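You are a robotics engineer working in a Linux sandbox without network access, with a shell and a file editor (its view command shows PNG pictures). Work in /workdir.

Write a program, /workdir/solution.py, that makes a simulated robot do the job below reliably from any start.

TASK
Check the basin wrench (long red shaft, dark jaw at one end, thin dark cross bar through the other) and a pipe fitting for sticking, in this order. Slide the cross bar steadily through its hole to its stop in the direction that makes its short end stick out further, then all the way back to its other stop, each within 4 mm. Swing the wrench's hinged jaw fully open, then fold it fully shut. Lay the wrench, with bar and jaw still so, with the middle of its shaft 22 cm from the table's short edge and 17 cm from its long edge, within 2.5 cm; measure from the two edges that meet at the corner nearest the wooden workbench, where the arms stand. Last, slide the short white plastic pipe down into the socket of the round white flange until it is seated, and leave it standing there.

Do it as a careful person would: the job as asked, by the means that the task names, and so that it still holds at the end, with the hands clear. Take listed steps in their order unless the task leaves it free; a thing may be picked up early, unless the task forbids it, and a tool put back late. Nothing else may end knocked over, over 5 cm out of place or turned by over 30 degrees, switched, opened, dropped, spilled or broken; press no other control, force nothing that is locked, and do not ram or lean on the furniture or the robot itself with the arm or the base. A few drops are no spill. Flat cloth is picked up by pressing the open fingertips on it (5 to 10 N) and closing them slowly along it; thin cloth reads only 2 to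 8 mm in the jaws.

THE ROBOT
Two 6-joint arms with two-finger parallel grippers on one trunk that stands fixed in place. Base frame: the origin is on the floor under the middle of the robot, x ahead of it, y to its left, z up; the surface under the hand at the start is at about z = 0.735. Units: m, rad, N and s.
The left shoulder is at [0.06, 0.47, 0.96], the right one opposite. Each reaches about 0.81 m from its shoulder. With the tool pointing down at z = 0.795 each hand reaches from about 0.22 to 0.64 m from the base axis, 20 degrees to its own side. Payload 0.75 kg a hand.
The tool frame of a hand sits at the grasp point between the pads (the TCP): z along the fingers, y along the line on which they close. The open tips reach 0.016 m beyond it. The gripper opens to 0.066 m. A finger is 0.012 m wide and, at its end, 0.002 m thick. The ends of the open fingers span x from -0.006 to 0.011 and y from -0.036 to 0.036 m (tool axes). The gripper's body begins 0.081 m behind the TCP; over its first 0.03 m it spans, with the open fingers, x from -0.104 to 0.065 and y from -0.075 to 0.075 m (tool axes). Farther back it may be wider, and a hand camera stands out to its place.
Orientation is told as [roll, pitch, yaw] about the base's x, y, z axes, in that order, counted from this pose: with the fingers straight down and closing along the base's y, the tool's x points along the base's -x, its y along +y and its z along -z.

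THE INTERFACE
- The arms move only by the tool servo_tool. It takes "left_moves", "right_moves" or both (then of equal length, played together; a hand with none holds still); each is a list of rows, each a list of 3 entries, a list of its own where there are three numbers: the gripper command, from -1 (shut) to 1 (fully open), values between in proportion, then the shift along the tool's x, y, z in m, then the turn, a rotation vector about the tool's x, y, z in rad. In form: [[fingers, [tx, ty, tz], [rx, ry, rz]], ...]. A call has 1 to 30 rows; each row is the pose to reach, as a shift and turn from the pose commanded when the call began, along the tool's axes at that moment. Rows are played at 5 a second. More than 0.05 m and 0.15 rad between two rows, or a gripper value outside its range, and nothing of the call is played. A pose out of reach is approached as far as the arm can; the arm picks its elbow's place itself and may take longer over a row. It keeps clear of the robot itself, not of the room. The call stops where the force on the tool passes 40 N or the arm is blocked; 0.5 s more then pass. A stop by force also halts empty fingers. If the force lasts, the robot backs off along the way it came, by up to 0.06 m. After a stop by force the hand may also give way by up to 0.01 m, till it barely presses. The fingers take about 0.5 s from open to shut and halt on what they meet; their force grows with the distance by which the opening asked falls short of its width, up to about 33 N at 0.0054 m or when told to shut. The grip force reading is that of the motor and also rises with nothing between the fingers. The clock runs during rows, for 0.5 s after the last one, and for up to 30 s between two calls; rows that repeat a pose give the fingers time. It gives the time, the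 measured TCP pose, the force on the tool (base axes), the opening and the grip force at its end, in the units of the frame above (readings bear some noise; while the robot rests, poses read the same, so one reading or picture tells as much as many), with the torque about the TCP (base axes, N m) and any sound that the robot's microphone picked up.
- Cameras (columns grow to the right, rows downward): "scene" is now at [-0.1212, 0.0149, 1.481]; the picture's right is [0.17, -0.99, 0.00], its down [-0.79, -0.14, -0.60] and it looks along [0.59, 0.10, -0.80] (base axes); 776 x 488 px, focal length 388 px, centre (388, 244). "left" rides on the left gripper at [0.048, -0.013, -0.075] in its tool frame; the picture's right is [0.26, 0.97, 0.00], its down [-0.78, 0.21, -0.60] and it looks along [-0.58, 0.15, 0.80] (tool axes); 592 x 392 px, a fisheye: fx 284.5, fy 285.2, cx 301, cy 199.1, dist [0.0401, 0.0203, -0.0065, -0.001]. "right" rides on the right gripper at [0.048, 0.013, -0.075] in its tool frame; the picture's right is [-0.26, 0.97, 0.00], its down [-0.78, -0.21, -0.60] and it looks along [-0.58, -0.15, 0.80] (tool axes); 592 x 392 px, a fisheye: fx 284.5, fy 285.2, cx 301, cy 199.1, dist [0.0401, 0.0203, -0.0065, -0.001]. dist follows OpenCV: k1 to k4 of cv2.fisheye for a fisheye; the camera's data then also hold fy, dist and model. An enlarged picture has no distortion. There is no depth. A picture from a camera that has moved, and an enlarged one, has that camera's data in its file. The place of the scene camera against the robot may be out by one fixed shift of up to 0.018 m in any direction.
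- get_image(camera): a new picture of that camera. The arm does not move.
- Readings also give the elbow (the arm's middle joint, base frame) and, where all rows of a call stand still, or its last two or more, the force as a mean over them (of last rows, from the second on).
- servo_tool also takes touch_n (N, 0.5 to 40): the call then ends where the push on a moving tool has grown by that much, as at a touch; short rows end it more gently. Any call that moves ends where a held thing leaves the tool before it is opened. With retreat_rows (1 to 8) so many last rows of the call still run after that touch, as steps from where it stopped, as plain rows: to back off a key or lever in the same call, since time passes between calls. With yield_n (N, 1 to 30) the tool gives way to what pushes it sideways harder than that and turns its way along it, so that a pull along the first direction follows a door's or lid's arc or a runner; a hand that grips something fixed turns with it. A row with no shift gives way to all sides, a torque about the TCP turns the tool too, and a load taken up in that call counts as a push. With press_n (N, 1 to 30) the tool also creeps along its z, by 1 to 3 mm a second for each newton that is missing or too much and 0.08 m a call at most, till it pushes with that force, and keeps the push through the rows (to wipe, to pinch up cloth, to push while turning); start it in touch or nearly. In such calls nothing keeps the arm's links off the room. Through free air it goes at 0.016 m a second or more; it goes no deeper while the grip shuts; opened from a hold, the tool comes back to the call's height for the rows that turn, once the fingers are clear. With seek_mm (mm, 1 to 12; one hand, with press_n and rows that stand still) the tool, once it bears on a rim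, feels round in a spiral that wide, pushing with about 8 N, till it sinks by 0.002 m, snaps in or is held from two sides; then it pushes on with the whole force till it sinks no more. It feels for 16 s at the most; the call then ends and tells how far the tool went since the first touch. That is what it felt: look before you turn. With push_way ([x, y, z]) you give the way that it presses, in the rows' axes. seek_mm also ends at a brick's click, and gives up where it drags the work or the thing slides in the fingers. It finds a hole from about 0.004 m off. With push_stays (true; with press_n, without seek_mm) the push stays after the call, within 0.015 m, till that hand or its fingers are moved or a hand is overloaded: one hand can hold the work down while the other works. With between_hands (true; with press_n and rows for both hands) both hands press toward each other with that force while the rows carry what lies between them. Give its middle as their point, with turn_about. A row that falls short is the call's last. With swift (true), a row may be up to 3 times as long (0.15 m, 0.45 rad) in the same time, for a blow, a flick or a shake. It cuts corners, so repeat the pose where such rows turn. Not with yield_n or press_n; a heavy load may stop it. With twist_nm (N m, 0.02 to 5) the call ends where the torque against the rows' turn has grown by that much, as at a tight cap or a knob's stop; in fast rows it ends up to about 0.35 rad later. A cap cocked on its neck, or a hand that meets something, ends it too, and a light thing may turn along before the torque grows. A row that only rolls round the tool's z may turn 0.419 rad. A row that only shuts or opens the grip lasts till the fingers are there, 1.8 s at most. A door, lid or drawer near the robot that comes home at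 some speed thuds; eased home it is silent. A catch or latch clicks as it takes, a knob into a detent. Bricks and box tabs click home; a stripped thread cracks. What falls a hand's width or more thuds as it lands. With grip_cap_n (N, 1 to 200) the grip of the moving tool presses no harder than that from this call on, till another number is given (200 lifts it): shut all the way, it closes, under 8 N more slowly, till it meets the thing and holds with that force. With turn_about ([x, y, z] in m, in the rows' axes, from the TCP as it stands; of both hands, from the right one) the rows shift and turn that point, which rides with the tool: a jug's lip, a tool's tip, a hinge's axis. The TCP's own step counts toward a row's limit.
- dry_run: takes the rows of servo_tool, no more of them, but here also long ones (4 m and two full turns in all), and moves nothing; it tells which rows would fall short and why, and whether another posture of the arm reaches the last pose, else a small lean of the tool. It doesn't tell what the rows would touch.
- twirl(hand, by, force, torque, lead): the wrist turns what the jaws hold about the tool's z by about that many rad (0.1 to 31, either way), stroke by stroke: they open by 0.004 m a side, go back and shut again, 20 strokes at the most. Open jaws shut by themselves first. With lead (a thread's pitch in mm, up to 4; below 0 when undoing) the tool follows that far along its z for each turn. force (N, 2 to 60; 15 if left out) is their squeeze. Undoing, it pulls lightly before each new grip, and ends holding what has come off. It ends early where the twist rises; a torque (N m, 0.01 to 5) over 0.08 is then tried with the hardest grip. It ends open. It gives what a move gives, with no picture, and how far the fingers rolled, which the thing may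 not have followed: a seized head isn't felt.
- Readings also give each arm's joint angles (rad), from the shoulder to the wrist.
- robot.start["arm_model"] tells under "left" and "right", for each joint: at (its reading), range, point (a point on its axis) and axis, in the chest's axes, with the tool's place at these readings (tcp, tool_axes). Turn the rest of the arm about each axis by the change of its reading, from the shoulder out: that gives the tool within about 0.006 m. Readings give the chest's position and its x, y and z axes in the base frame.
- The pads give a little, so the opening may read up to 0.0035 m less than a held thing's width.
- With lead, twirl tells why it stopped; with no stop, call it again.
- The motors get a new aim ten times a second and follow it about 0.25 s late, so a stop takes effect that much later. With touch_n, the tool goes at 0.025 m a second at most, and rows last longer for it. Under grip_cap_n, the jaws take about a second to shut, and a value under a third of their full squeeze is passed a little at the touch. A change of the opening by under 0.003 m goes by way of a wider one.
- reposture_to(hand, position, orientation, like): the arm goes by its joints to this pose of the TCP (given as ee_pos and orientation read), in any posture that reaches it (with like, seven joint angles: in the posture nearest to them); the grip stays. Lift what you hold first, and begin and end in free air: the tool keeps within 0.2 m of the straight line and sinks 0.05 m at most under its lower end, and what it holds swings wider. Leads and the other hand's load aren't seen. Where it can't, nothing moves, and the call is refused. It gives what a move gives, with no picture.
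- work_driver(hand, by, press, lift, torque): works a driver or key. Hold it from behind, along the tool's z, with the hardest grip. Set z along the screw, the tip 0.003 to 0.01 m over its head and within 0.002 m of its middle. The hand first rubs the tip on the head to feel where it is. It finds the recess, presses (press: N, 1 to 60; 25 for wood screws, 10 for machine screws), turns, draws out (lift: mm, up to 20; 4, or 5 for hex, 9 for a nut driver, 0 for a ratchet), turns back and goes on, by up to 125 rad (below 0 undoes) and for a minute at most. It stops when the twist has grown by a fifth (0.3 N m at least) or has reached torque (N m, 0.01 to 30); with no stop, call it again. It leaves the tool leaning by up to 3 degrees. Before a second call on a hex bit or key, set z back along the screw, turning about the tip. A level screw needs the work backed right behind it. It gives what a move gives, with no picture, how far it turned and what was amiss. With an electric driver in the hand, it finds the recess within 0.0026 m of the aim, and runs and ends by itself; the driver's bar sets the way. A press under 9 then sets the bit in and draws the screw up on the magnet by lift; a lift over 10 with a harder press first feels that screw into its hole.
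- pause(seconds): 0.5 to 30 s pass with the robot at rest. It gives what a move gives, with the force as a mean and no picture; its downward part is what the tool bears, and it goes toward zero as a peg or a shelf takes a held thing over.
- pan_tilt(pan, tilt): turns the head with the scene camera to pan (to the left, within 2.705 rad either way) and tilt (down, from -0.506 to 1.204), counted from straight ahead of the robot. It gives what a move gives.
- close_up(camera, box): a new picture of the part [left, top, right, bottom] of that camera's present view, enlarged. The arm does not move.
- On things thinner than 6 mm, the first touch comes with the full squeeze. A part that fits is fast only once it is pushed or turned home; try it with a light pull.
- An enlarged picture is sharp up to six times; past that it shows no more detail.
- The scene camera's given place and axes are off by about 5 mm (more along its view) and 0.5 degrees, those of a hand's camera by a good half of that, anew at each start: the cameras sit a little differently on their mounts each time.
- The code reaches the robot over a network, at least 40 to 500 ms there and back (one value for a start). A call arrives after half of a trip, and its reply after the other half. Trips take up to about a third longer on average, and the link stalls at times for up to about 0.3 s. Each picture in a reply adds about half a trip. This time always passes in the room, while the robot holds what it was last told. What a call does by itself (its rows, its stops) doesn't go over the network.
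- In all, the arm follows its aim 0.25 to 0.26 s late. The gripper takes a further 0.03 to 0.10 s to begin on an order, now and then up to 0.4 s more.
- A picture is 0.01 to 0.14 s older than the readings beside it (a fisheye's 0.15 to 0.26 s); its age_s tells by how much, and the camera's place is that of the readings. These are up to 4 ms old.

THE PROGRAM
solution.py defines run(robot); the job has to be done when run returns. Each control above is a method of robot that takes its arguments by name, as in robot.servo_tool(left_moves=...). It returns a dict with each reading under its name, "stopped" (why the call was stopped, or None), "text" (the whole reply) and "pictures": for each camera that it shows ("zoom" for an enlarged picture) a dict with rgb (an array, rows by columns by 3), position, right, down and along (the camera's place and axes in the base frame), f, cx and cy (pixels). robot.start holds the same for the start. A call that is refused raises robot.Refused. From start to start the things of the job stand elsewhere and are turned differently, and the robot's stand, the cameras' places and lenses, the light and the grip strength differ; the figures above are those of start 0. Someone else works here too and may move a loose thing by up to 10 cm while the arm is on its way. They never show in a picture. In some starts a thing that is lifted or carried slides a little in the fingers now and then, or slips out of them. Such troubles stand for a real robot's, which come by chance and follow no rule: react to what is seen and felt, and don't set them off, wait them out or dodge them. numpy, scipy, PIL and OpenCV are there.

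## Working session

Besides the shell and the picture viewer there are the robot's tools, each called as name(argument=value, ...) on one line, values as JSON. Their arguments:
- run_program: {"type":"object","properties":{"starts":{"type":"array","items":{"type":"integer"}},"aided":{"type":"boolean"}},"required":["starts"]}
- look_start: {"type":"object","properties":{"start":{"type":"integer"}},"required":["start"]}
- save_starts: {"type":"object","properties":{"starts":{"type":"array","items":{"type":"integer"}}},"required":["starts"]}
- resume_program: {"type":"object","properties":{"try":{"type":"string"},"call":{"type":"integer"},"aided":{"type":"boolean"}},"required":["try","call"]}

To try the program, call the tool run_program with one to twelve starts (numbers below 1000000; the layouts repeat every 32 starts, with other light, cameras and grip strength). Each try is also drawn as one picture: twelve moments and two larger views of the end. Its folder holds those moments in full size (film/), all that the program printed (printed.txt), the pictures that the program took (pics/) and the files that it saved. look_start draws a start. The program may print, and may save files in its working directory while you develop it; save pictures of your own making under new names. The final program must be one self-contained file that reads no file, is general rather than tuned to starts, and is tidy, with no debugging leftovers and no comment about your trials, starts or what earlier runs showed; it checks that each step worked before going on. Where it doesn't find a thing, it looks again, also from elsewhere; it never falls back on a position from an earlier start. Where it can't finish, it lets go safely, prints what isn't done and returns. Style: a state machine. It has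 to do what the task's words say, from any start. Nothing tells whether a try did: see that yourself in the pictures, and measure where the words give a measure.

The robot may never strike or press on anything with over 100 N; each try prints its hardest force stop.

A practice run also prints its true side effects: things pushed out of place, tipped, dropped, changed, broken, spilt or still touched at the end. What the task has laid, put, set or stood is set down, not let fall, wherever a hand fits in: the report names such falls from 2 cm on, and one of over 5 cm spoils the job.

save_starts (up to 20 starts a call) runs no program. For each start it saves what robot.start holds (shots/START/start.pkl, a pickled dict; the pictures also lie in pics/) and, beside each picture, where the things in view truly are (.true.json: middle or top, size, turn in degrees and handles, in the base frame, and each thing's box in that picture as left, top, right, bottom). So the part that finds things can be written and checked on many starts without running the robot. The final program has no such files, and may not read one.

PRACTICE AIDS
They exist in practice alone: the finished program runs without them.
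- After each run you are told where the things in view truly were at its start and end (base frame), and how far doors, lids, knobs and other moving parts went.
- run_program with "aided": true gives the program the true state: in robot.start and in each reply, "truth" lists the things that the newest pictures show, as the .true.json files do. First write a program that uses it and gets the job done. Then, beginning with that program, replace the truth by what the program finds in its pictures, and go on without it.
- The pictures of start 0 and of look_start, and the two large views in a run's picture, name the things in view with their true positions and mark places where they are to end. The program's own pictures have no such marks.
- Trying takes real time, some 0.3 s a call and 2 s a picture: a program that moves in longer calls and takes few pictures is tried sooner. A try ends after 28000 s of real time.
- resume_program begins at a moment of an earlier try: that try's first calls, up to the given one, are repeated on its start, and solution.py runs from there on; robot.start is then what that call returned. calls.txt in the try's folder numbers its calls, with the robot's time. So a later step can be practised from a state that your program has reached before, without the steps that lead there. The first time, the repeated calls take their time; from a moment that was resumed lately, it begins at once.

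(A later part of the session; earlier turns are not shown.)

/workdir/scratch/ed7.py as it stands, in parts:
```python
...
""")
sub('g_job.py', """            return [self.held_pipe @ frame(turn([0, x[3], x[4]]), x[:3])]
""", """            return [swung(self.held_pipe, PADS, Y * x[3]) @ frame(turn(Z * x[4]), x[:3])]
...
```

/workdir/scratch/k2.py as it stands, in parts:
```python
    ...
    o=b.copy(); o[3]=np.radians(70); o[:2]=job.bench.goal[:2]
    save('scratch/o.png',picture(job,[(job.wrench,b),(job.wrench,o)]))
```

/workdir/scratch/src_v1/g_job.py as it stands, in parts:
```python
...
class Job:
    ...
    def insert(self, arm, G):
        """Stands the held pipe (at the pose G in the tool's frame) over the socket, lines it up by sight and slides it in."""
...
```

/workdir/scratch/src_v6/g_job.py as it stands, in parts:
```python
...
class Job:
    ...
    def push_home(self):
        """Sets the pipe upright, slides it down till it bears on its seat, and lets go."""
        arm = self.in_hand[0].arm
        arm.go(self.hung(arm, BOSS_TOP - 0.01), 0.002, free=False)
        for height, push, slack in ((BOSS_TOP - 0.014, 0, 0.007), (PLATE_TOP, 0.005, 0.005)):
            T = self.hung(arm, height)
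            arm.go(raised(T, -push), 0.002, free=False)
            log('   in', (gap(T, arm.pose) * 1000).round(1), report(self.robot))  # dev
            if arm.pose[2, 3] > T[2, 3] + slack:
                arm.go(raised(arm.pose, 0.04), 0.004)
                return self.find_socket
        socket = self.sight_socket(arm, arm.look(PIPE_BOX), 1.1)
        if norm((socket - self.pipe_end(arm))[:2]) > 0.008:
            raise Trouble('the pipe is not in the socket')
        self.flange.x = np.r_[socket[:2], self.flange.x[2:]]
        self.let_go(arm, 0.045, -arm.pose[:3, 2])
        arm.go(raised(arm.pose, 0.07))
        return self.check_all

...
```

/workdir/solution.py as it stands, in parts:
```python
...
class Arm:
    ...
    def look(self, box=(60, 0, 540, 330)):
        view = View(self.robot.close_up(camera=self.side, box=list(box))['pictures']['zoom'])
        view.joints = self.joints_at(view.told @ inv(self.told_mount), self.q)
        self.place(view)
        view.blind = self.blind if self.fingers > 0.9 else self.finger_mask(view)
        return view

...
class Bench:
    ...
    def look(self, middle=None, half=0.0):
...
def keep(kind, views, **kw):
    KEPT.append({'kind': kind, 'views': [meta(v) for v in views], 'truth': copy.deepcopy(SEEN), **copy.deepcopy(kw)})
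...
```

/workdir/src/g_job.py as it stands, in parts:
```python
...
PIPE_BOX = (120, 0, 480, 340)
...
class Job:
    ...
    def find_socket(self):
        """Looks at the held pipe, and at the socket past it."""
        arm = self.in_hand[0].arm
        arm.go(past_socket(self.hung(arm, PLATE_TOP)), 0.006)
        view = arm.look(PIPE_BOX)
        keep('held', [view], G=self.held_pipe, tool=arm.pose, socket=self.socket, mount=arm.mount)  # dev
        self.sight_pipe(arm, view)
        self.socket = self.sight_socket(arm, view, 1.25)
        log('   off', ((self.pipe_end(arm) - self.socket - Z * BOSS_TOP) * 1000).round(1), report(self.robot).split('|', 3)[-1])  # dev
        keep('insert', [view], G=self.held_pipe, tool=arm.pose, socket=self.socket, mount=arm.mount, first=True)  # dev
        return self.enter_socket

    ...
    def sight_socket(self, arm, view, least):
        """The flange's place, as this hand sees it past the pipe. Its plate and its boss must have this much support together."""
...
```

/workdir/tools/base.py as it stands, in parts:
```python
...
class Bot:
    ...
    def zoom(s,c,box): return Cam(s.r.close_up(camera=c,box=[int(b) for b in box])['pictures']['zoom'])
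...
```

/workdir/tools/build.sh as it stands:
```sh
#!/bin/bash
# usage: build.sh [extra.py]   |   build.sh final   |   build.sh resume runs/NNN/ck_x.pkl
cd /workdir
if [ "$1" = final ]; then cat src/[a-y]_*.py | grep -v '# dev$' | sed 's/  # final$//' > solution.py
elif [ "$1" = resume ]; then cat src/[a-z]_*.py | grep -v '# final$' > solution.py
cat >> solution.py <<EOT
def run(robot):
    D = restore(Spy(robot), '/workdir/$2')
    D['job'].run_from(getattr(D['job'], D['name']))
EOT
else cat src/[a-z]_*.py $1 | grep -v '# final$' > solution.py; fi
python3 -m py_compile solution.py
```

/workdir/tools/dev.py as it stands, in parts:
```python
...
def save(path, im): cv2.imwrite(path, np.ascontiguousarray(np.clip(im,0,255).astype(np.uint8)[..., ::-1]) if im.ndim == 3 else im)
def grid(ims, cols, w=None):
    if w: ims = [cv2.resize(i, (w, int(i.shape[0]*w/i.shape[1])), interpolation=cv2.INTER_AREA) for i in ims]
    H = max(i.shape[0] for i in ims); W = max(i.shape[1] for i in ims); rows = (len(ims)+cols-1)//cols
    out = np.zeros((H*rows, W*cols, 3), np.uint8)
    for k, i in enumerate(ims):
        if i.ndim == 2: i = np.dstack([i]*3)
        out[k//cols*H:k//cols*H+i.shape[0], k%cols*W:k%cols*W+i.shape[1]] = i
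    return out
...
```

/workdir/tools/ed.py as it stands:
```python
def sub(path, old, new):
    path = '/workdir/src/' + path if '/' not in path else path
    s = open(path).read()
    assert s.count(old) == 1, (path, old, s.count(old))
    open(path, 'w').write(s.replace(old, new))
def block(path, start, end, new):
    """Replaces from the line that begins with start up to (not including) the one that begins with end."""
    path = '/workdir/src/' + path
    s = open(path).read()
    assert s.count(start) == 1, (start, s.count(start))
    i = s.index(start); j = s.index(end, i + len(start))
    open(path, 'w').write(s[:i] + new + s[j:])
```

```bash
cd /workdir && python3 - <<'EOF'
import sys; sys.path.insert(0,'tools')
from ed import *
sub('g_job.py', """        view = arm.look(PIPE_BOX)
        keep('home', [view], G=self.held_pipe, tool=arm.pose, socket=self.socket, mount=arm.mount)  # dev
        socket = self.sight_socket(arm, view, 1.1)
""", """        socket = self.sight_socket(arm, arm.look(PIPE_BOX), 1.1)
""")
EOF
tools/build.sh final && python3 tools/unused.py; wc -l solution.py; head -32 solution.py; grep -nE "log\(|keep\(|pickle|open\(|truth|# dev|# final" solution.py | grep -v "np.log" ; cp solution.py scratch/final_v13.py; rm -rf scratch/src_v13; cp -r src scratch/src_v13
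```

```text
unused {}
undefined ['trouble']
local unused merit {'view'}
local unused adopt {'views'}
local unused merit {'view'}
local unused on_table {'yaws'}
190     L = np.log(cv2.GaussianBlur(rgb.astype(np.float32), (0, 0), 1.0) + 6)
475         """How far the hand keeps from the robot's stand and the arm's own foot."""
610             pixels = np.sign(pixels) * softness * np.sqrt(np.log1p((pixels / softness) ** 2))
654     keep = np.flatnonzero(ok)[::max(1, int(ok.sum()) // 80)]
655     return a[keep], b[keep]
722         L = np.log(rgb + 6.0) - np.log(white + 6.0)
888         L = np.log(rgb + 6.0) - np.log(white + 6.0)
995         L = np.log(rgb + 6.0) - np.log(white + 6.0)
1114             L = (np.log(rgb + 6.0) - np.log(view.white + 6.0)).astype(np.float32)
1147         """How far discs (x, y, the height of their bottom, radius) keep from the clutter."""
1159         """How far points must keep over the table to pass the tall things; it falls off steeply beside them."""
1520             marks = [(thing, thing.x) for thing in (self.wrench, self.flange) if bench.confirm(thing)]
1527             self.line_up(arm, views, [thing for thing, x in marks if bench.confirm(thing) and norm((thing.x - x)[:2]) < 0.003])
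1728         """Tells, and keeps in mind, whether the scene camera shows the pipe seated."""
longest line 153
1943 solution.py
import collections
import copy
import itertools

import cv2
import numpy as np
from scipy.optimize import least_squares
from scipy.spatial.transform import Rotation

X, Y, Z = np.eye(3)
DOWN = np.diag([-1.0, 1.0, -1.0])
TABLE = 0.735


class Trouble(Exception):
    """A step did not go as it should."""


# ---------------------------------------------------------------- geometry

def first_of(row):
    return row[0]


def norm(v):
    return np.linalg.norm(v, axis=-1)


def unit(v):
    v = np.asarray(v, float)
    return v / (norm(v)[..., None] + 1e-12)
```

run_program(starts=[452,453,454,455,456,457,458,459,460,461,462,463])

```text
start 452: the program ran to its end; ended at 336 s after 180 calls; force stops 0; side effects: none; picture: runs/073_start452/film.png
truly, at the start (base frame, m): wrench cross bar middle [0.232, 0.001, 0.744], slid to 0.008 (shut 0.0, open 0.03); wrench jaw middle [0.451, 0.168, 0.746], turned to 0.2 degrees (shut 0.0, open 60.0); basin wrench middle [0.343, 0.072, 0.745], turned 46.0 degrees; white pipe stub middle [0.368, -0.037, 0.746], turned 60.0 degrees; socket flange middle [0.447, 0.071, 0.751], turned 38.0 degrees; bagged supply tube middle [0.344, 0.286, 0.745], turned 43.0 degrees; large roller wheel middle [0.501, 0.14, 0.747], turned to 0.7 degrees (shut 0.0, open 360.0); rubber eraser block middle [0.517, -0.142, 0.747], turned 35.0 degrees; spline roller middle [0.59, 0.135, 0.747], turned -3.0 degrees; brad box middle [0.569, 0.353, 0.746], turned 108.0 degrees; square key middle [0.544, -0.14, 0.742], turned -56.0 degrees; rubber stopper middle [0.539, -0.167, 0.746], turned 45.0 degrees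; carpenter pencil middle [0.569, -0.104, 0.741], turned 27.0 degrees; brass slug middle [0.565, -0.121, 0.741], turned 45.0 degrees; torpedo level middle [0.647, 0.234, 0.747], turned 136.0 degrees; midget wrench pouch middle [0.587, 0.056, 0.738], turned 44.0 degrees
truly, at the end (base frame, m): wrench cross bar middle [0.279, -0.015, 0.744], slid to 0.0003 (shut 0.0, open 0.03); wrench jaw middle [0.457, 0.197, 0.746], turned to -0.0 degrees (shut 0.0, open 60.0); basin wrench middle [0.376, 0.078, 0.745], turned 61.0 degrees; white pipe stub middle [0.455, 0.066, 0.796], turned 67.0 degrees; socket flange middle [0.455, 0.066, 0.751], turned 39.0 degrees; bagged supply tube middle [0.344, 0.286, 0.745], turned 43.0 degrees
truly, parts that move: wrench cross bar slides from 0 (shut) to 30 (open) mm: 8 at the start, -0 to 30 on the way, 0.3 at the end; wrench jaw turns from 0 (shut) to 60 (open) degrees: 0.2 at the start, -0 to 60 on the way, -0 at the end; large roller wheel turns from 0 (shut) to 360 (open) degrees: 0.7 at the start, 0.7 to 0.7 on the way, 0.7 at the end; left tool box latch turns from 0 (shut) to 100 (open) degrees: 84 at the start, 84 to 84 on the way, 84 at the end; small roller wheel turns from 0 (shut) to 360 (open) degrees: 0.4 at the start, 0.4 to 0.4 on the way, 0.4 at the end
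The job is done.

start 453: the program ran to its end; ended at 305 s after 146 calls; force stops 0; side effects: none; picture: runs/073_start453/film.png
truly, at the start (base frame, m): wrench cross bar middle [0.248, -0.08, 0.744], slid to 0.008 (shut 0.0, open 0.03); wrench jaw middle [0.521, -0.117, 0.746], turned to 0.2 degrees (shut 0.0, open 60.0); basin wrench middle [0.376, -0.108, 0.745], turned 1.0 degrees; folding table top [0.45, -0.6, 0.735], turned -90.0 degrees; white pipe stub middle [0.252, -0.333, 0.746], turned -4.0 degrees; socket flange middle [0.38, -0.293, 0.751], turned -90.0 degrees; midget wrench pouch middle [0.455, -0.375, 0.738], turned -1.0 degrees; large roller wheel middle [0.453, -0.256, 0.747], turned to 0.7 degrees (shut 0.0, open 360.0); amber screwdriver middle [0.399, -0.453, 0.751], turned -179.0 degrees; spline roller middle [0.512, -0.322, 0.747], turned -48.0 degrees; carpenter pencil middle [0.329, -0.475, 0.741], turned -18.0 degrees; bagged supply tube middle [0.445, -0.041, 0.745], turned -2.0 degrees; large socket middle [0.349, -0.501, 0.748], turned 0.0 degrees; rubber eraser block middle [0.265, -0.466, 0.747], turned -10.0 degrees; brass slug middle [0.314, -0.485, 0.741], turned 0.0 degrees; dark nut middle [0.298, -0.483, 0.741], turned 0.0 degrees
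truly, at the end (base frame, m): wrench cross bar middle [0.2, -0.185, 0.744], slid to 0.0002 (shut 0.0, open 0.03); wrench jaw middle [0.475, -0.209, 0.746], turned to 0.1 degrees (shut 0.0, open 60.0); basin wrench middle [0.331, -0.21, 0.745], turned 6.0 degrees; folding table top [0.45, -0.6, 0.735], turned -90.0 degrees; white pipe stub middle [0.382, -0.289, 0.796], turned 42.0 degrees; socket flange middle [0.382, -0.289, 0.751], turned -94.0 degrees; left tool box latch middle [0.207, -0.784, 0.924], turned to 84.0 degrees (shut 0.0, open 100.0); steel coupler middle [0.302, -0.502, 0.744], turned 0.0 degrees; rubber stopper middle [0.263, -0.499, 0.746], turned 0.0 degrees; large socket middle [0.349, -0.501, 0.748], turned 0.0 degrees; wooden dowel middle [0.292, -0.591, 0.741], turned -2.0 degrees; pocket screwdriver middle [0.333, -0.607, 0.744], turned -4.0 degrees; rubber eraser block middle [0.265, -0.466, 0.747], turned -10.0 degrees; brass slug middle [0.314, -0.485, 0.741], turned 0.0 degrees; rubber washer middle [0.33, -0.5, 0.74], turned 0.0 degrees; square key middle [0.286, -0.484, 0.742], turned -101.0 degrees
truly, parts that move: wrench cross bar slides from 0 (shut) to 30 (open) mm: 8 at the start, -0 to 30 on the way, 0.2 at the end; wrench jaw turns from 0 (shut) to 60 (open) degrees: 0.2 at the start, -0 to 60 on the way, 0.1 at the end; large roller wheel turns from 0 (shut) to 360 (open) degrees: 0.7 at the start, 0.7 to 0.7 on the way, 0.7 at the end; left tool box latch turns from 0 (shut) to 100 (open) degrees: 84 at the start, 84 to 84 on the way, 84 at the end; small roller wheel turns from 0 (shut) to 360 (open) degrees: 0.4 at the start, 0.4 to 0.4 on the way, 0.4 at the end
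The job is done.

start 454: the program ran to its end; ended at 387 s after 180 calls; force stops 0; side effects: none; picture: runs/073_start454/film.png
truly, at the start (base frame, m): wrench cross bar middle [0.255, 0.068, 0.744], slid to 0.008 (shut 0.0, open 0.03); wrench jaw middle [0.473, 0.234, 0.746], turned to 0.2 degrees (shut 0.0, open 60.0); basin wrench middle [0.365, 0.139, 0.745], turned 46.0 degrees; white pipe stub middle [0.414, -0.104, 0.746], turned 50.0 degrees; socket flange middle [0.47, 0.03, 0.751], turned -49.0 degrees; bagged supply tube middle [0.379, 0.251, 0.745], turned 43.0 degrees; large roller wheel middle [0.537, 0.104, 0.747], turned to 0.7 degrees (shut 0.0, open 360.0); brad box middle [0.604, 0.318, 0.746], turned 108.0 degrees; rubber eraser block middle [0.552, -0.177, 0.747], turned 35.0 degrees; rubber stopper middle [0.574, -0.202, 0.746], turned 45.0 degrees; midget wrench pouch middle [0.622, 0.021, 0.738], turned 44.0 degrees; solder spool middle [0.681, 0.29, 0.756], turned 5.0 degrees; spline roller middle [0.625, 0.1, 0.747], turned -3.0 degrees; steel coupler middle [0.604, -0.176, 0.744], turned 45.0 degrees; rubber washer middle [0.623, -0.155, 0.74], turned 45.0 degrees; large socket middle [0.637, -0.143, 0.748], turned 45.0 degrees
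truly, at the end (base frame, m): wrench cross bar middle [0.33, -0.059, 0.744], slid to 0.0005 (shut 0.0, open 0.03); wrench jaw middle [0.474, 0.177, 0.746], turned to -0.0 degrees (shut 0.0, open 60.0); basin wrench middle [0.411, 0.047, 0.745], turned 69.0 degrees; folding table top [0.778, -0.141, 0.735], turned -45.0 degrees; white pipe stub middle [0.481, 0.029, 0.796], turned -6.0 degrees; socket flange middle [0.481, 0.029, 0.751], turned -48.0 degrees; bagged supply tube middle [0.379, 0.251, 0.745], turned 43.0 degrees
truly, parts that move: wrench cross bar slides from 0 (shut) to 30 (open) mm: 8 at the start, -0 to 30 on the way, 0.5 at the end; wrench jaw turns from 0 (shut) to 60 (open) degrees: 0.2 at the start, -0 to 60 on the way, -0 at the end; large roller wheel turns from 0 (shut) to 360 (open) degrees: 0.7 at the start, 0.7 to 0.7 on the way, 0.7 at the end; small roller wheel turns from 0 (shut) to 360 (open) degrees: 0.4 at the start, 0.4 to 0.4 on the way, 0.4 at the end
Trouble: the fingers missed the basin wrench
The job is done.

start 455: the program ran to its end; ended at 344 s after 181 calls; force stops 0; side effects: none; picture: runs/073_start455/film.png
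truly, at the start (base frame, m): wrench cross bar middle [0.241, -0.01, 0.744], slid to 0.008 (shut 0.0, open 0.03); wrench jaw middle [0.46, 0.157, 0.746], turned to 0.2 degrees (shut 0.0, open 60.0); basin wrench middle [0.352, 0.062, 0.745], turned 46.0 degrees; white pipe stub middle [0.412, -0.135, 0.746], turned 87.0 degrees; socket flange middle [0.453, 0.021, 0.751], turned 133.0 degrees; bagged supply tube middle [0.379, 0.251, 0.745], turned 43.0 degrees; brad box middle [0.604, 0.317, 0.746], turned 108.0 degrees; large roller wheel middle [0.537, 0.104, 0.747], turned to 0.7 degrees (shut 0.0, open 360.0); solder spool middle [0.681, 0.29, 0.756], turned 5.0 degrees; rubber eraser block middle [0.552, -0.177, 0.747], turned 35.0 degrees; torpedo level middle [0.683, 0.198, 0.747], turned 136.0 degrees; square key middle [0.58, -0.175, 0.742], turned -56.0 degrees; rubber stopper middle [0.574, -0.202, 0.746], turned 45.0 degrees; dark nut middle [0.588, -0.166, 0.741], turned 45.0 degrees; spline roller middle [0.625, 0.099, 0.747], turned -3.0 degrees; brass slug middle [0.6, -0.157, 0.741], turned 45.0 degrees
truly, at the end (base frame, m): wrench cross bar middle [0.312, -0.043, 0.744], slid to 0.0001 (shut 0.0, open 0.03); wrench jaw middle [0.504, 0.156, 0.746], turned to 0.0 degrees (shut 0.0, open 60.0); basin wrench middle [0.414, 0.043, 0.745], turned 57.0 degrees; white pipe stub middle [0.469, 0.011, 0.796], turned 30.0 degrees; socket flange middle [0.469, 0.011, 0.751], turned 132.0 degrees; bagged supply tube middle [0.379, 0.251, 0.745], turned 43.0 degrees
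truly, parts that move: wrench cross bar slides from 0 (shut) to 30 (open) mm: 8 at the start, -0 to 30 on the way, 0.1 at the end; wrench jaw turns from 0 (shut) to 60 (open) degrees: 0.2 at the start, -0 to 60 on the way, 0 at the end; large roller wheel turns from 0 (shut) to 360 (open) degrees: 0.7 at the start, 0.7 to 0.7 on the way, 0.7 at the end; small roller wheel turns from 0 (shut) to 360 (open) degrees: 0.4 at the start, 0.4 to 0.4 on the way, 0.4 at the end; left tool box latch turns from 0 (shut) to 100 (open) degrees: 84 at the start, 84 to 84 on the way, 84 at the end
The job is done.

start 456: the program ran to its end; ended at 374 s after 188 calls; force stops 0; side effects: none; picture: runs/073_start456/film.png
truly, at the start (base frame, m): wrench cross bar middle [0.275, 0.003, 0.744], slid to 0.008 (shut 0.0, open 0.03); wrench jaw middle [0.494, 0.17, 0.746], turned to 0.2 degrees (shut 0.0, open 60.0); basin wrench middle [0.386, 0.075, 0.745], turned 46.0 degrees; white pipe stub middle [0.456, -0.203, 0.746], turned 134.0 degrees; socket flange middle [0.462, 0.018, 0.751], turned 44.0 degrees; bagged supply tube middle [0.379, 0.251, 0.745], turned 43.0 degrees; large roller wheel middle [0.537, 0.104, 0.747], turned to 0.7 degrees (shut 0.0, open 360.0); rubber eraser block middle [0.552, -0.177, 0.747], turned 35.0 degrees; square key middle [0.58, -0.175, 0.742], turned -56.0 degrees; brad box middle [0.604, 0.317, 0.746], turned 108.0 degrees; spline roller middle [0.625, 0.099, 0.747], turned -3.0 degrees; rubber stopper middle [0.574, -0.202, 0.746], turned 45.0 degrees; carpenter pencil middle [0.604, -0.139, 0.741], turned 27.0 degrees; brass slug middle [0.6, -0.157, 0.741], turned 45.0 degrees; steel coupler middle [0.604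, -0.177, 0.744], turned 45.0 degrees; rubber washer middle [0.623, -0.156, 0.74], turned 45.0 degrees
truly, at the end (base frame, m): wrench cross bar middle [0.302, -0.037, 0.744], slid to 0.0003 (shut 0.0, open 0.03); wrench jaw middle [0.504, 0.152, 0.746], turned to 0.0 degrees (shut 0.0, open 60.0); basin wrench middle [0.409, 0.043, 0.745], turned 54.0 degrees; folding table top [0.778, -0.141, 0.735], turned -45.0 degrees; white pipe stub middle [0.465, 0.017, 0.796], turned 104.0 degrees; socket flange middle [0.465, 0.017, 0.751], turned 44.0 degrees; bagged supply tube middle [0.379, 0.251, 0.745], turned 43.0 degrees
truly, parts that move: wrench cross bar slides from 0 (shut) to 30 (open) mm: 8 at the start, -0 to 30 on the way, 0.3 at the end; wrench jaw turns from 0 (shut) to 60 (open) degrees: 0.2 at the start, 0 to 60 on the way, 0 at the end; large roller wheel turns from 0 (shut) to 360 (open) degrees: 0.7 at the start, 0.7 to 0.7 on the way, 0.7 at the end; small roller wheel turns from 0 (shut) to 360 (open) degrees: 0.4 at the start, 0.4 to 0.4 on the way, 0.4 at the end; left tool box latch turns from 0 (shut) to 100 (open) degrees: 84 at the start, 84 to 84 on the way, 84 at the end
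Trouble: the basin wrench is not where it was
The job is done.

start 457: the program ran to its end; ended at 377 s after 181 calls; force stops 0; side effects: none; picture: runs/073_start457/film.png
truly, at the start (base frame, m): wrench cross bar middle [0.279, 0.003, 0.744], slid to 0.008 (shut 0.0, open 0.03); wrench jaw middle [0.498, 0.17, 0.746], turned to 0.2 degrees (shut 0.0, open 60.0); basin wrench middle [0.39, 0.075, 0.745], turned 46.0 degrees; white pipe stub middle [0.387, -0.086, 0.746], turned -31.0 degrees; socket flange middle [0.495, -0.028, 0.751], turned 36.0 degrees; bagged supply tube middle [0.379, 0.251, 0.745], turned 43.0 degrees; large roller wheel middle [0.537, 0.104, 0.747], turned to 0.7 degrees (shut 0.0, open 360.0); rubber eraser block middle [0.552, -0.177, 0.747], turned 35.0 degrees; square key middle [0.58, -0.175, 0.742], turned -56.0 degrees; rubber stopper middle [0.574, -0.202, 0.746], turned 45.0 degrees; brad box middle [0.604, 0.317, 0.746], turned 108.0 degrees; carpenter pencil middle [0.604, -0.139, 0.741], turned 27.0 degrees; brass slug middle [0.6, -0.157, 0.741], turned 45.0 degrees; spline roller middle [0.625, 0.099, 0.747], turned -3.0 degrees; steel coupler middle [0.604, -0.177, 0.744], turned 45.0 degrees; rubber washer middle [0.623, -0.156, 0.74], turned 45.0 degrees
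truly, at the end (base frame, m): wrench cross bar middle [0.274, 0.054, 0.744], slid to 0.0002 (shut 0.0, open 0.03); wrench jaw middle [0.55, 0.041, 0.746], turned to -0.0 degrees (shut 0.0, open 60.0); basin wrench middle [0.406, 0.034, 0.745], turned 8.0 degrees; folding table top [0.778, -0.141, 0.735], turned -45.0 degrees; white pipe stub middle [0.493, -0.027, 0.796], turned -67.0 degrees; socket flange middle [0.493, -0.027, 0.751], turned 35.0 degrees; bagged supply tube middle [0.379, 0.251, 0.745], turned 43.0 degrees
truly, parts that move: wrench cross bar slides from 0 (shut) to 30 (open) mm: 8 at the start, -0 to 30 on the way, 0.2 at the end; wrench jaw turns from 0 (shut) to 60 (open) degrees: 0.2 at the start, -0 to 60 on the way, -0 at the end; large roller wheel turns from 0 (shut) to 360 (open) degrees: 0.7 at the start, 0.7 to 0.7 on the way, 0.7 at the end; small roller wheel turns from 0 (shut) to 360 (open) degrees: 0.4 at the start, 0.4 to 0.4 on the way, 0.4 at the end; left tool box latch turns from 0 (shut) to 100 (open) degrees: 84 at the start, 84 to 84 on the way, 84 at the end
The job is done.

start 458: the program ran to its end; ended at 443 s after 215 calls; force stops 0; side effects: none; picture: runs/073_start458/film.png
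truly, at the start (base frame, m): wrench cross bar middle [0.323, 0.077, 0.744], slid to 0.008 (shut 0.0, open 0.03); wrench jaw middle [0.542, 0.244, 0.746], turned to 0.2 degrees (shut 0.0, open 60.0); basin wrench middle [0.433, 0.149, 0.745], turned 46.0 degrees; white pipe stub middle [0.3, -0.055, 0.746], turned -35.0 degrees; socket flange middle [0.451, -0.003, 0.751], turned 16.0 degrees; bagged supply tube middle [0.379, 0.251, 0.745], turned 43.0 degrees; brad box middle [0.604, 0.317, 0.746], turned 108.0 degrees; large roller wheel middle [0.536, 0.103, 0.747], turned to 0.8 degrees (shut 0.0, open 360.0); solder spool middle [0.681, 0.29, 0.756], turned 5.0 degrees; rubber eraser block middle [0.552, -0.177, 0.747], turned 35.0 degrees; spline roller middle [0.625, 0.099, 0.747], turned -3.0 degrees; torpedo level middle [0.683, 0.198, 0.747], turned 136.0 degrees; square key middle [0.58, -0.175, 0.742], turned -56.0 degrees; rubber stopper middle [0.574, -0.202, 0.746], turned 45.0 degrees; dark nut middle [0.588, -0.166, 0.741], turned 45.0 degrees; carpenter pencil middle [0.604, -0.139, 0.741], turned 27.0 degrees
truly, at the end (base frame, m): wrench cross bar middle [0.302, -0.029, 0.744], slid to 0.0 (shut 0.0, open 0.03); wrench jaw middle [0.514, 0.149, 0.746], turned to -0.0 degrees (shut 0.0, open 60.0); basin wrench middle [0.413, 0.046, 0.745], turned 51.0 degrees; white pipe stub middle [0.45, -0.001, 0.796], turned -65.0 degrees; socket flange middle [0.45, -0.001, 0.751], turned 16.0 degrees; bagged supply tube middle [0.379, 0.251, 0.745], turned 43.0 degrees
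truly, parts that move: wrench cross bar slides from 0 (shut) to 30 (open) mm: 8 at the start, -0 to 30 on the way, 0 at the end; wrench jaw turns from 0 (shut) to 60 (open) degrees: 0.2 at the start, -0 to 60 on the way, -0 at the end; large roller wheel turns from 0 (shut) to 360 (open) degrees: 0.8 at the start, 0.8 to 0.8 on the way, 0.8 at the end; small roller wheel turns from 0 (shut) to 360 (open) degrees: 0.1 at the start, 0.1 to 0.1 on the way, 0.1 at the end
The job is done.

start 459: the program ran to its end; ended at 392 s after 197 calls; force stops 0; side effects: none; picture: runs/073_start459/film.png
truly, at the start (base frame, m): wrench cross bar middle [0.235, 0.009, 0.744], slid to 0.008 (shut 0.0, open 0.03); wrench jaw middle [0.454, 0.176, 0.746], turned to 0.2 degrees (shut 0.0, open 60.0); basin wrench middle [0.346, 0.08, 0.745], turned 46.0 degrees; white pipe stub middle [0.348, -0.066, 0.746], turned -176.0 degrees; socket flange middle [0.47, 0.016, 0.751], turned 144.0 degrees; bagged supply tube middle [0.379, 0.251, 0.745], turned 43.0 degrees; brad box middle [0.604, 0.317, 0.746], turned 108.0 degrees; large roller wheel middle [0.537, 0.104, 0.747], turned to 0.7 degrees (shut 0.0, open 360.0); rubber stopper middle [0.574, -0.202, 0.746], turned 45.0 degrees; solder spool middle [0.681, 0.29, 0.756], turned 5.0 degrees; carpenter pencil middle [0.604, -0.139, 0.741], turned 27.0 degrees; steel coupler middle [0.604, -0.177, 0.744], turned 45.0 degrees; spline roller middle [0.625, 0.099, 0.747], turned -3.0 degrees; torpedo level middle [0.683, 0.198, 0.747], turned 136.0 degrees; midget wrench pouch middle [0.622, 0.021, 0.738], turned 44.0 degrees; large socket middle [0.636, -0.143, 0.748], turned 45.0 degrees
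truly, at the end (base frame, m): wrench cross bar middle [0.308, -0.036, 0.744], slid to 0.0 (shut 0.0, open 0.03); wrench jaw middle [0.508, 0.156, 0.746], turned to 0.1 degrees (shut 0.0, open 60.0); basin wrench middle [0.414, 0.046, 0.745], turned 55.0 degrees; white pipe stub middle [0.47, 0.019, 0.796], turned 101.0 degrees; socket flange middle [0.469, 0.019, 0.751], turned 144.0 degrees; bagged supply tube middle [0.379, 0.251, 0.745], turned 43.0 degrees
truly, parts that move: wrench cross bar slides from 0 (shut) to 30 (open) mm: 8 at the start, -0 to 30 on the way, 0 at the end; wrench jaw turns from 0 (shut) to 60 (open) degrees: 0.2 at the start, -0 to 60 on the way, 0.1 at the end; large roller wheel turns from 0 (shut) to 360 (open) degrees: 0.7 at the start, 0.7 to 0.7 on the way, 0.7 at the end; small roller wheel turns from 0 (shut) to 360 (open) degrees: 0.4 at the start, 0.4 to 0.4 on the way, 0.4 at the end; left tool box latch turns from 0 (shut) to 100 (open) degrees: 84 at the start, 84 to 84 on the way, 84 at the end
The job is done.

start 460: the program ran to its end; ended at 490 s after 227 calls; force stops 0; side effects: none; picture: runs/073_start460/film.png
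truly, at the start (base frame, m): wrench cross bar middle [0.241, 0.063, 0.744], slid to 0.008 (shut 0.0, open 0.03); wrench jaw middle [0.46, 0.229, 0.746], turned to 0.2 degrees (shut 0.0, open 60.0); basin wrench middle [0.352, 0.134, 0.745], turned 46.0 degrees; white pipe stub middle [0.351, -0.069, 0.746], turned 53.0 degrees; socket flange middle [0.501, -0.068, 0.751], turned -131.0 degrees; bagged supply tube middle [0.379, 0.251, 0.745], turned 43.0 degrees; brad box middle [0.604, 0.317, 0.746], turned 108.0 degrees; large roller wheel middle [0.537, 0.104, 0.747], turned to 0.7 degrees (shut 0.0, open 360.0); rubber stopper middle [0.574, -0.202, 0.746], turned 45.0 degrees; steel coupler middle [0.604, -0.177, 0.744], turned 45.0 degrees; midget wrench pouch middle [0.622, 0.021, 0.738], turned 44.0 degrees; solder spool middle [0.681, 0.29, 0.756], turned 5.0 degrees; large socket middle [0.636, -0.143, 0.748], turned 45.0 degrees; spline roller middle [0.625, 0.099, 0.747], turned -3.0 degrees; torpedo level middle [0.683, 0.198, 0.747], turned 136.0 degrees
truly, at the end (base frame, m): wrench cross bar middle [0.28, 0.054, 0.744], slid to 0.0006 (shut 0.0, open 0.03); wrench jaw middle [0.556, 0.041, 0.746], turned to 0.2 degrees (shut 0.0, open 60.0); basin wrench middle [0.412, 0.034, 0.745], turned 8.0 degrees; folding table top [0.778, -0.141, 0.735], turned -45.0 degrees; white pipe stub middle [0.507, -0.065, 0.796], turned -78.0 degrees; socket flange middle [0.507, -0.065, 0.751], turned -133.0 degrees; bagged supply tube middle [0.379, 0.251, 0.745], turned 43.0 degrees
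truly, parts that move: wrench cross bar slides from 0 (shut) to 30 (open) mm: 8 at the start, -0 to 30 on the way, 0.6 at the end; wrench jaw turns from 0 (shut) to 60 (open) degrees: 0.2 at the start, 0.1 to 60 on the way, 0.2 at the end; large roller wheel turns from 0 (shut) to 360 (open) degrees: 0.7 at the start, 0.7 to 0.7 on the way, 0.7 at the end; small roller wheel turns from 0 (shut) to 360 (open) degrees: 0.4 at the start, 0.4 to 0.4 on the way, 0.4 at the end; left tool box latch turns from 0 (shut) to 100 (open) degrees: 84 at the start, 84 to 84 on the way, 84 at the end
Trouble: the basin wrench is not where it was
Trouble: the left arm was stopped: stopped in row 2 (left hand): the held thing left the tool; the commanded pose is now the measured one
The job is done.

start 461: the program ran to its end; ended at 370 s after 161 calls; force stops 0; side effects: floor flange was pushed out of place; picture: runs/073_start461/film.png
truly, at the start (base frame, m): wrench cross bar middle [0.231, 0.023, 0.744], slid to 0.008 (shut 0.0, open 0.03); wrench jaw middle [0.45, 0.19, 0.746], turned to 0.2 degrees (shut 0.0, open 60.0); basin wrench middle [0.342, 0.094, 0.745], turned 46.0 degrees; white pipe stub middle [0.438, -0.064, 0.746], turned -138.0 degrees; socket flange middle [0.438, 0.071, 0.751], turned 30.0 degrees; bagged supply tube middle [0.344, 0.286, 0.745], turned 43.0 degrees; brad box middle [0.569, 0.353, 0.746], turned 108.0 degrees; large roller wheel middle [0.501, 0.14, 0.747], turned to 0.7 degrees (shut 0.0, open 360.0); solder spool middle [0.645, 0.325, 0.756], turned 5.0 degrees; torpedo level middle [0.647, 0.234, 0.747], turned 136.0 degrees; spline roller middle [0.59, 0.135, 0.747], turned -3.0 degrees; rubber eraser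 block middle [0.517, -0.142, 0.747], turned 35.0 degrees; large screwdriver middle [0.604, 0.193, 0.748], turned 153.0 degrees; square key middle [0.544, -0.14, 0.742], turned -56.0 degrees; bagged drain plug middle [0.73, 0.245, 0.775], turned -45.0 degrees; rubber stopper middle [0.539, -0.167, 0.746], turned 45.0 degrees
truly, at the end (base frame, m): wrench cross bar middle [0.349, -0.055, 0.751], slid to 0.0004 (shut 0.0, open 0.03); wrench jaw middle [0.383, 0.219, 0.746], turned to 0.1 degrees (shut 0.0, open 60.0); basin wrench middle [0.38, 0.075, 0.75], turned 94.0 degrees; white pipe stub middle [0.409, 0.015, 0.796], turned 125.0 degrees; socket flange middle [0.409, 0.015, 0.751], turned 39.0 degrees; bagged supply tube middle [0.344, 0.286, 0.745], turned 43.0 degrees; left tool box latch middle [0.701, -0.408, 0.924], turned to 84.0 degrees (shut 0.0, open 100.0)
truly, parts that move: wrench cross bar slides from 0 (shut) to 30 (open) mm: 8 at the start, -0 to 30 on the way, 0.4 at the end; wrench jaw turns from 0 (shut) to 60 (open) degrees: 0.2 at the start, -0 to 60 on the way, 0.1 at the end; large roller wheel turns from 0 (shut) to 360 (open) degrees: 0.7 at the start, 0.7 to 0.7 on the way, 0.7 at the end; left tool box latch turns from 0 (shut) to 100 (open) degrees: 84 at the start, 84 to 84 on the way, 84 at the end; small roller wheel turns from 0 (shut) to 360 (open) degrees: 0.4 at the start, 0.4 to 0.4 on the way, 0.4 at the end
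The job is done.

start 462: the program ran to its end; ended at 446 s after 220 calls; force stops 0; side effects: none; picture: runs/073_start462/film.png
truly, at the start (base frame, m): wrench cross bar middle [0.267, 0.042, 0.744], slid to 0.008 (shut 0.0, open 0.03); wrench jaw middle [0.486, 0.209, 0.746], turned to 0.2 degrees (shut 0.0, open 60.0); basin wrench middle [0.378, 0.113, 0.745], turned 46.0 degrees; white pipe stub middle [0.325, -0.073, 0.746], turned 134.0 degrees; socket flange middle [0.449, 0.015, 0.751], turned 45.0 degrees; bagged supply tube middle [0.379, 0.251, 0.745], turned 43.0 degrees; brad box middle [0.604, 0.317, 0.746], turned 108.0 degrees; solder spool middle [0.681, 0.29, 0.756], turned 5.0 degrees; large roller wheel middle [0.537, 0.104, 0.747], turned to 0.7 degrees (shut 0.0, open 360.0); torpedo level middle [0.683, 0.198, 0.747], turned 136.0 degrees; spline roller middle [0.625, 0.099, 0.747], turned -3.0 degrees; bagged drain plug middle [0.765, 0.209, 0.775], turned -45.0 degrees; rubber eraser block middle [0.552, -0.177, 0.747], turned 35.0 degrees; large screwdriver middle [0.639, 0.158, 0.748], turned 153.0 degrees; square key middle [0.58, -0.175, 0.742], turned -56.0 degrees; rubber stopper middle [0.574, -0.202, 0.746], turned 45.0 degrees
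truly, at the end (base frame, m): wrench cross bar middle [0.316, -0.047, 0.744], slid to 0.0004 (shut 0.0, open 0.03); wrench jaw middle [0.503, 0.157, 0.746], turned to -0.0 degrees (shut 0.0, open 60.0); basin wrench middle [0.416, 0.042, 0.745], turned 58.0 degrees; folding table top [0.778, -0.141, 0.735], turned -45.0 degrees; white pipe stub middle [0.474, 0.009, 0.796], turned 101.0 degrees; socket flange middle [0.474, 0.009, 0.751], turned 46.0 degrees; bagged supply tube middle [0.379, 0.251, 0.745], turned 43.0 degrees
truly, parts that move: wrench cross bar slides from 0 (shut) to 30 (open) mm: 8 at the start, -0 to 30 on the way, 0.4 at the end; wrench jaw turns from 0 (shut) to 60 (open) degrees: 0.2 at the start, -0 to 60 on the way, -0 at the end; large roller wheel turns from 0 (shut) to 360 (open) degrees: 0.7 at the start, 0.7 to 0.7 on the way, 0.7 at the end; small roller wheel turns from 0 (shut) to 360 (open) degrees: 0.4 at the start, 0.4 to 0.4 on the way, 0.4 at the end; left tool box latch turns from 0 (shut) to 100 (open) degrees: 84 at the start, 84 to 84 on the way, 84 at the end
The job is done.

start 463: the program ran to its end; ended at 379 s after 188 calls; force stops 0; side effects: none; picture: runs/073_start463/film.png
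truly, at the start (base frame, m): wrench cross bar middle [0.239, 0.049, 0.744], slid to 0.008 (shut 0.0, open 0.03); wrench jaw middle [0.458, 0.216, 0.746], turned to 0.2 degrees (shut 0.0, open 60.0); basin wrench middle [0.35, 0.121, 0.745], turned 46.0 degrees; white pipe stub middle [0.301, -0.054, 0.746], turned -72.0 degrees; socket flange middle [0.512, -0.052, 0.751], turned 42.0 degrees; bagged supply tube middle [0.379, 0.251, 0.745], turned 43.0 degrees; brad box middle [0.604, 0.317, 0.746], turned 108.0 degrees; large roller wheel middle [0.537, 0.104, 0.747], turned to 0.7 degrees (shut 0.0, open 360.0); rubber eraser block middle [0.552, -0.177, 0.747], turned 35.0 degrees; square key middle [0.58, -0.175, 0.742], turned -56.0 degrees; rubber stopper middle [0.574, -0.202, 0.746], turned 45.0 degrees; carpenter pencil middle [0.604, -0.139, 0.741], turned 27.0 degrees; brass slug middle [0.6, -0.157, 0.741], turned 45.0 degrees; solder spool middle [0.681, 0.29, 0.756], turned 5.0 degrees; midget wrench pouch middle [0.622, 0.021, 0.738], turned 44.0 degrees; steel coupler middle [0.604, -0.177, 0.744], turned 45.0 degrees
truly, at the end (base frame, m): wrench cross bar middle [0.401, -0.094, 0.744], slid to 0.0004 (shut 0.0, open 0.03); wrench jaw middle [0.413, 0.182, 0.746], turned to 0.0 degrees (shut 0.0, open 60.0); basin wrench middle [0.421, 0.038, 0.745], turned 98.0 degrees; white pipe stub middle [0.514, -0.05, 0.796], turned 107.0 degrees; socket flange middle [0.514, -0.05, 0.751], turned 43.0 degrees; bagged supply tube middle [0.379, 0.251, 0.745], turned 43.0 degrees
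truly, parts that move: wrench cross bar slides from 0 (shut) to 30 (open) mm: 8 at the start, -0 to 30 on the way, 0.4 at the end; wrench jaw turns from 0 (shut) to 60 (open) degrees: 0.2 at the start, -0 to 60 on the way, 0 at the end; large roller wheel turns from 0 (shut) to 360 (open) degrees: 0.7 at the start, 0.7 to 0.7 on the way, 0.7 at the end; small roller wheel turns from 0 (shut) to 360 (open) degrees: 0.4 at the start, 0.4 to 0.4 on the way, 0.4 at the end; left tool box latch turns from 0 (shut) to 100 (open) degrees: 84 at the start, 84 to 84 on the way, 84 at the end
Trouble: the white pipe is not where it was
The job is done.
```

```bash
cd /workdir && cat > scratch/p8.py <<'EOF'
import sys; sys.path.insert(0,'tools')
from dev import *
ps=sorted(glob.glob('runs/%s/pics/*zoom.png'%sys.argv[1]))
n=int(sys.argv[2]); ims=[]
for p in ps[-n:]:
    im=cv2.resize(cv2.imread(p)[...,::-1],(400,280),interpolation=cv2.INTER_AREA).copy(); cv2.putText(im,os.path.basename(p)[:3],(5,22),0,0.7,(255,0,0),2); ims.append(im)
save('scratch/o.png',grid(ims,5))
EOF
python3 scratch/p8.py 073_start461 20; tail -75 runs/073_start461/calls.txt | awk '{printf "%s:%s:%s ", $1,$2,substr($4,1,1)}'
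```

```text
87:196.4:c 88:199.0:s 89:200.3:s 90:201.7:s 91:203.2:s 92:204.7:s 93:206.5:s 94:212.0:s 95:212.3:c 96:218.6:s 97:219.7:s 98:221.8:s 99:223.8:s 100:225.6:s 101:225.8:c 102:231.3:s 103:231.5:c 104:234.1:s 105:235.4:s 106:237.0:s 107:238.3:s 108:239.9:s 109:241.6:s 110:243.3:s 111:244.5:s 112:248.6:s 113:250.2:s 114:251.9:s 115:253.1:s 116:254.6:s 117:256.5:s 118:258.3:s 119:258.5:c 120:265.9:s 121:266.1:c 122:267.4:c 123:267.8:c 124:268.2:c 125:268.6:c 126:269.6:c 127:271.4:c 128:271.9:c 129:307.7:s 130:307.9:c 131:310.1:s 132:311.6:s 133:312.9:s 134:314.4:s 135:316.0:s 136:317.1:s 137:318.9:s 138:321.0:s 139:327.9:s 140:329.3:s 141:330.4:s 142:330.7:c 143:334.2:s 144:335.7:s 145:336.9:s 146:338.0:s 147:340.8:s 148:343.5:s 149:346.2:s 150:347.8:s 151:350.6:s 152:350.8:c 153:352.3:s 154:354.1:s 155:356.0:s 156:357.7:s 157:359.7:s 158:366.5:s 159:369.2:s 160:369.5:c 161:369.9:c 
```

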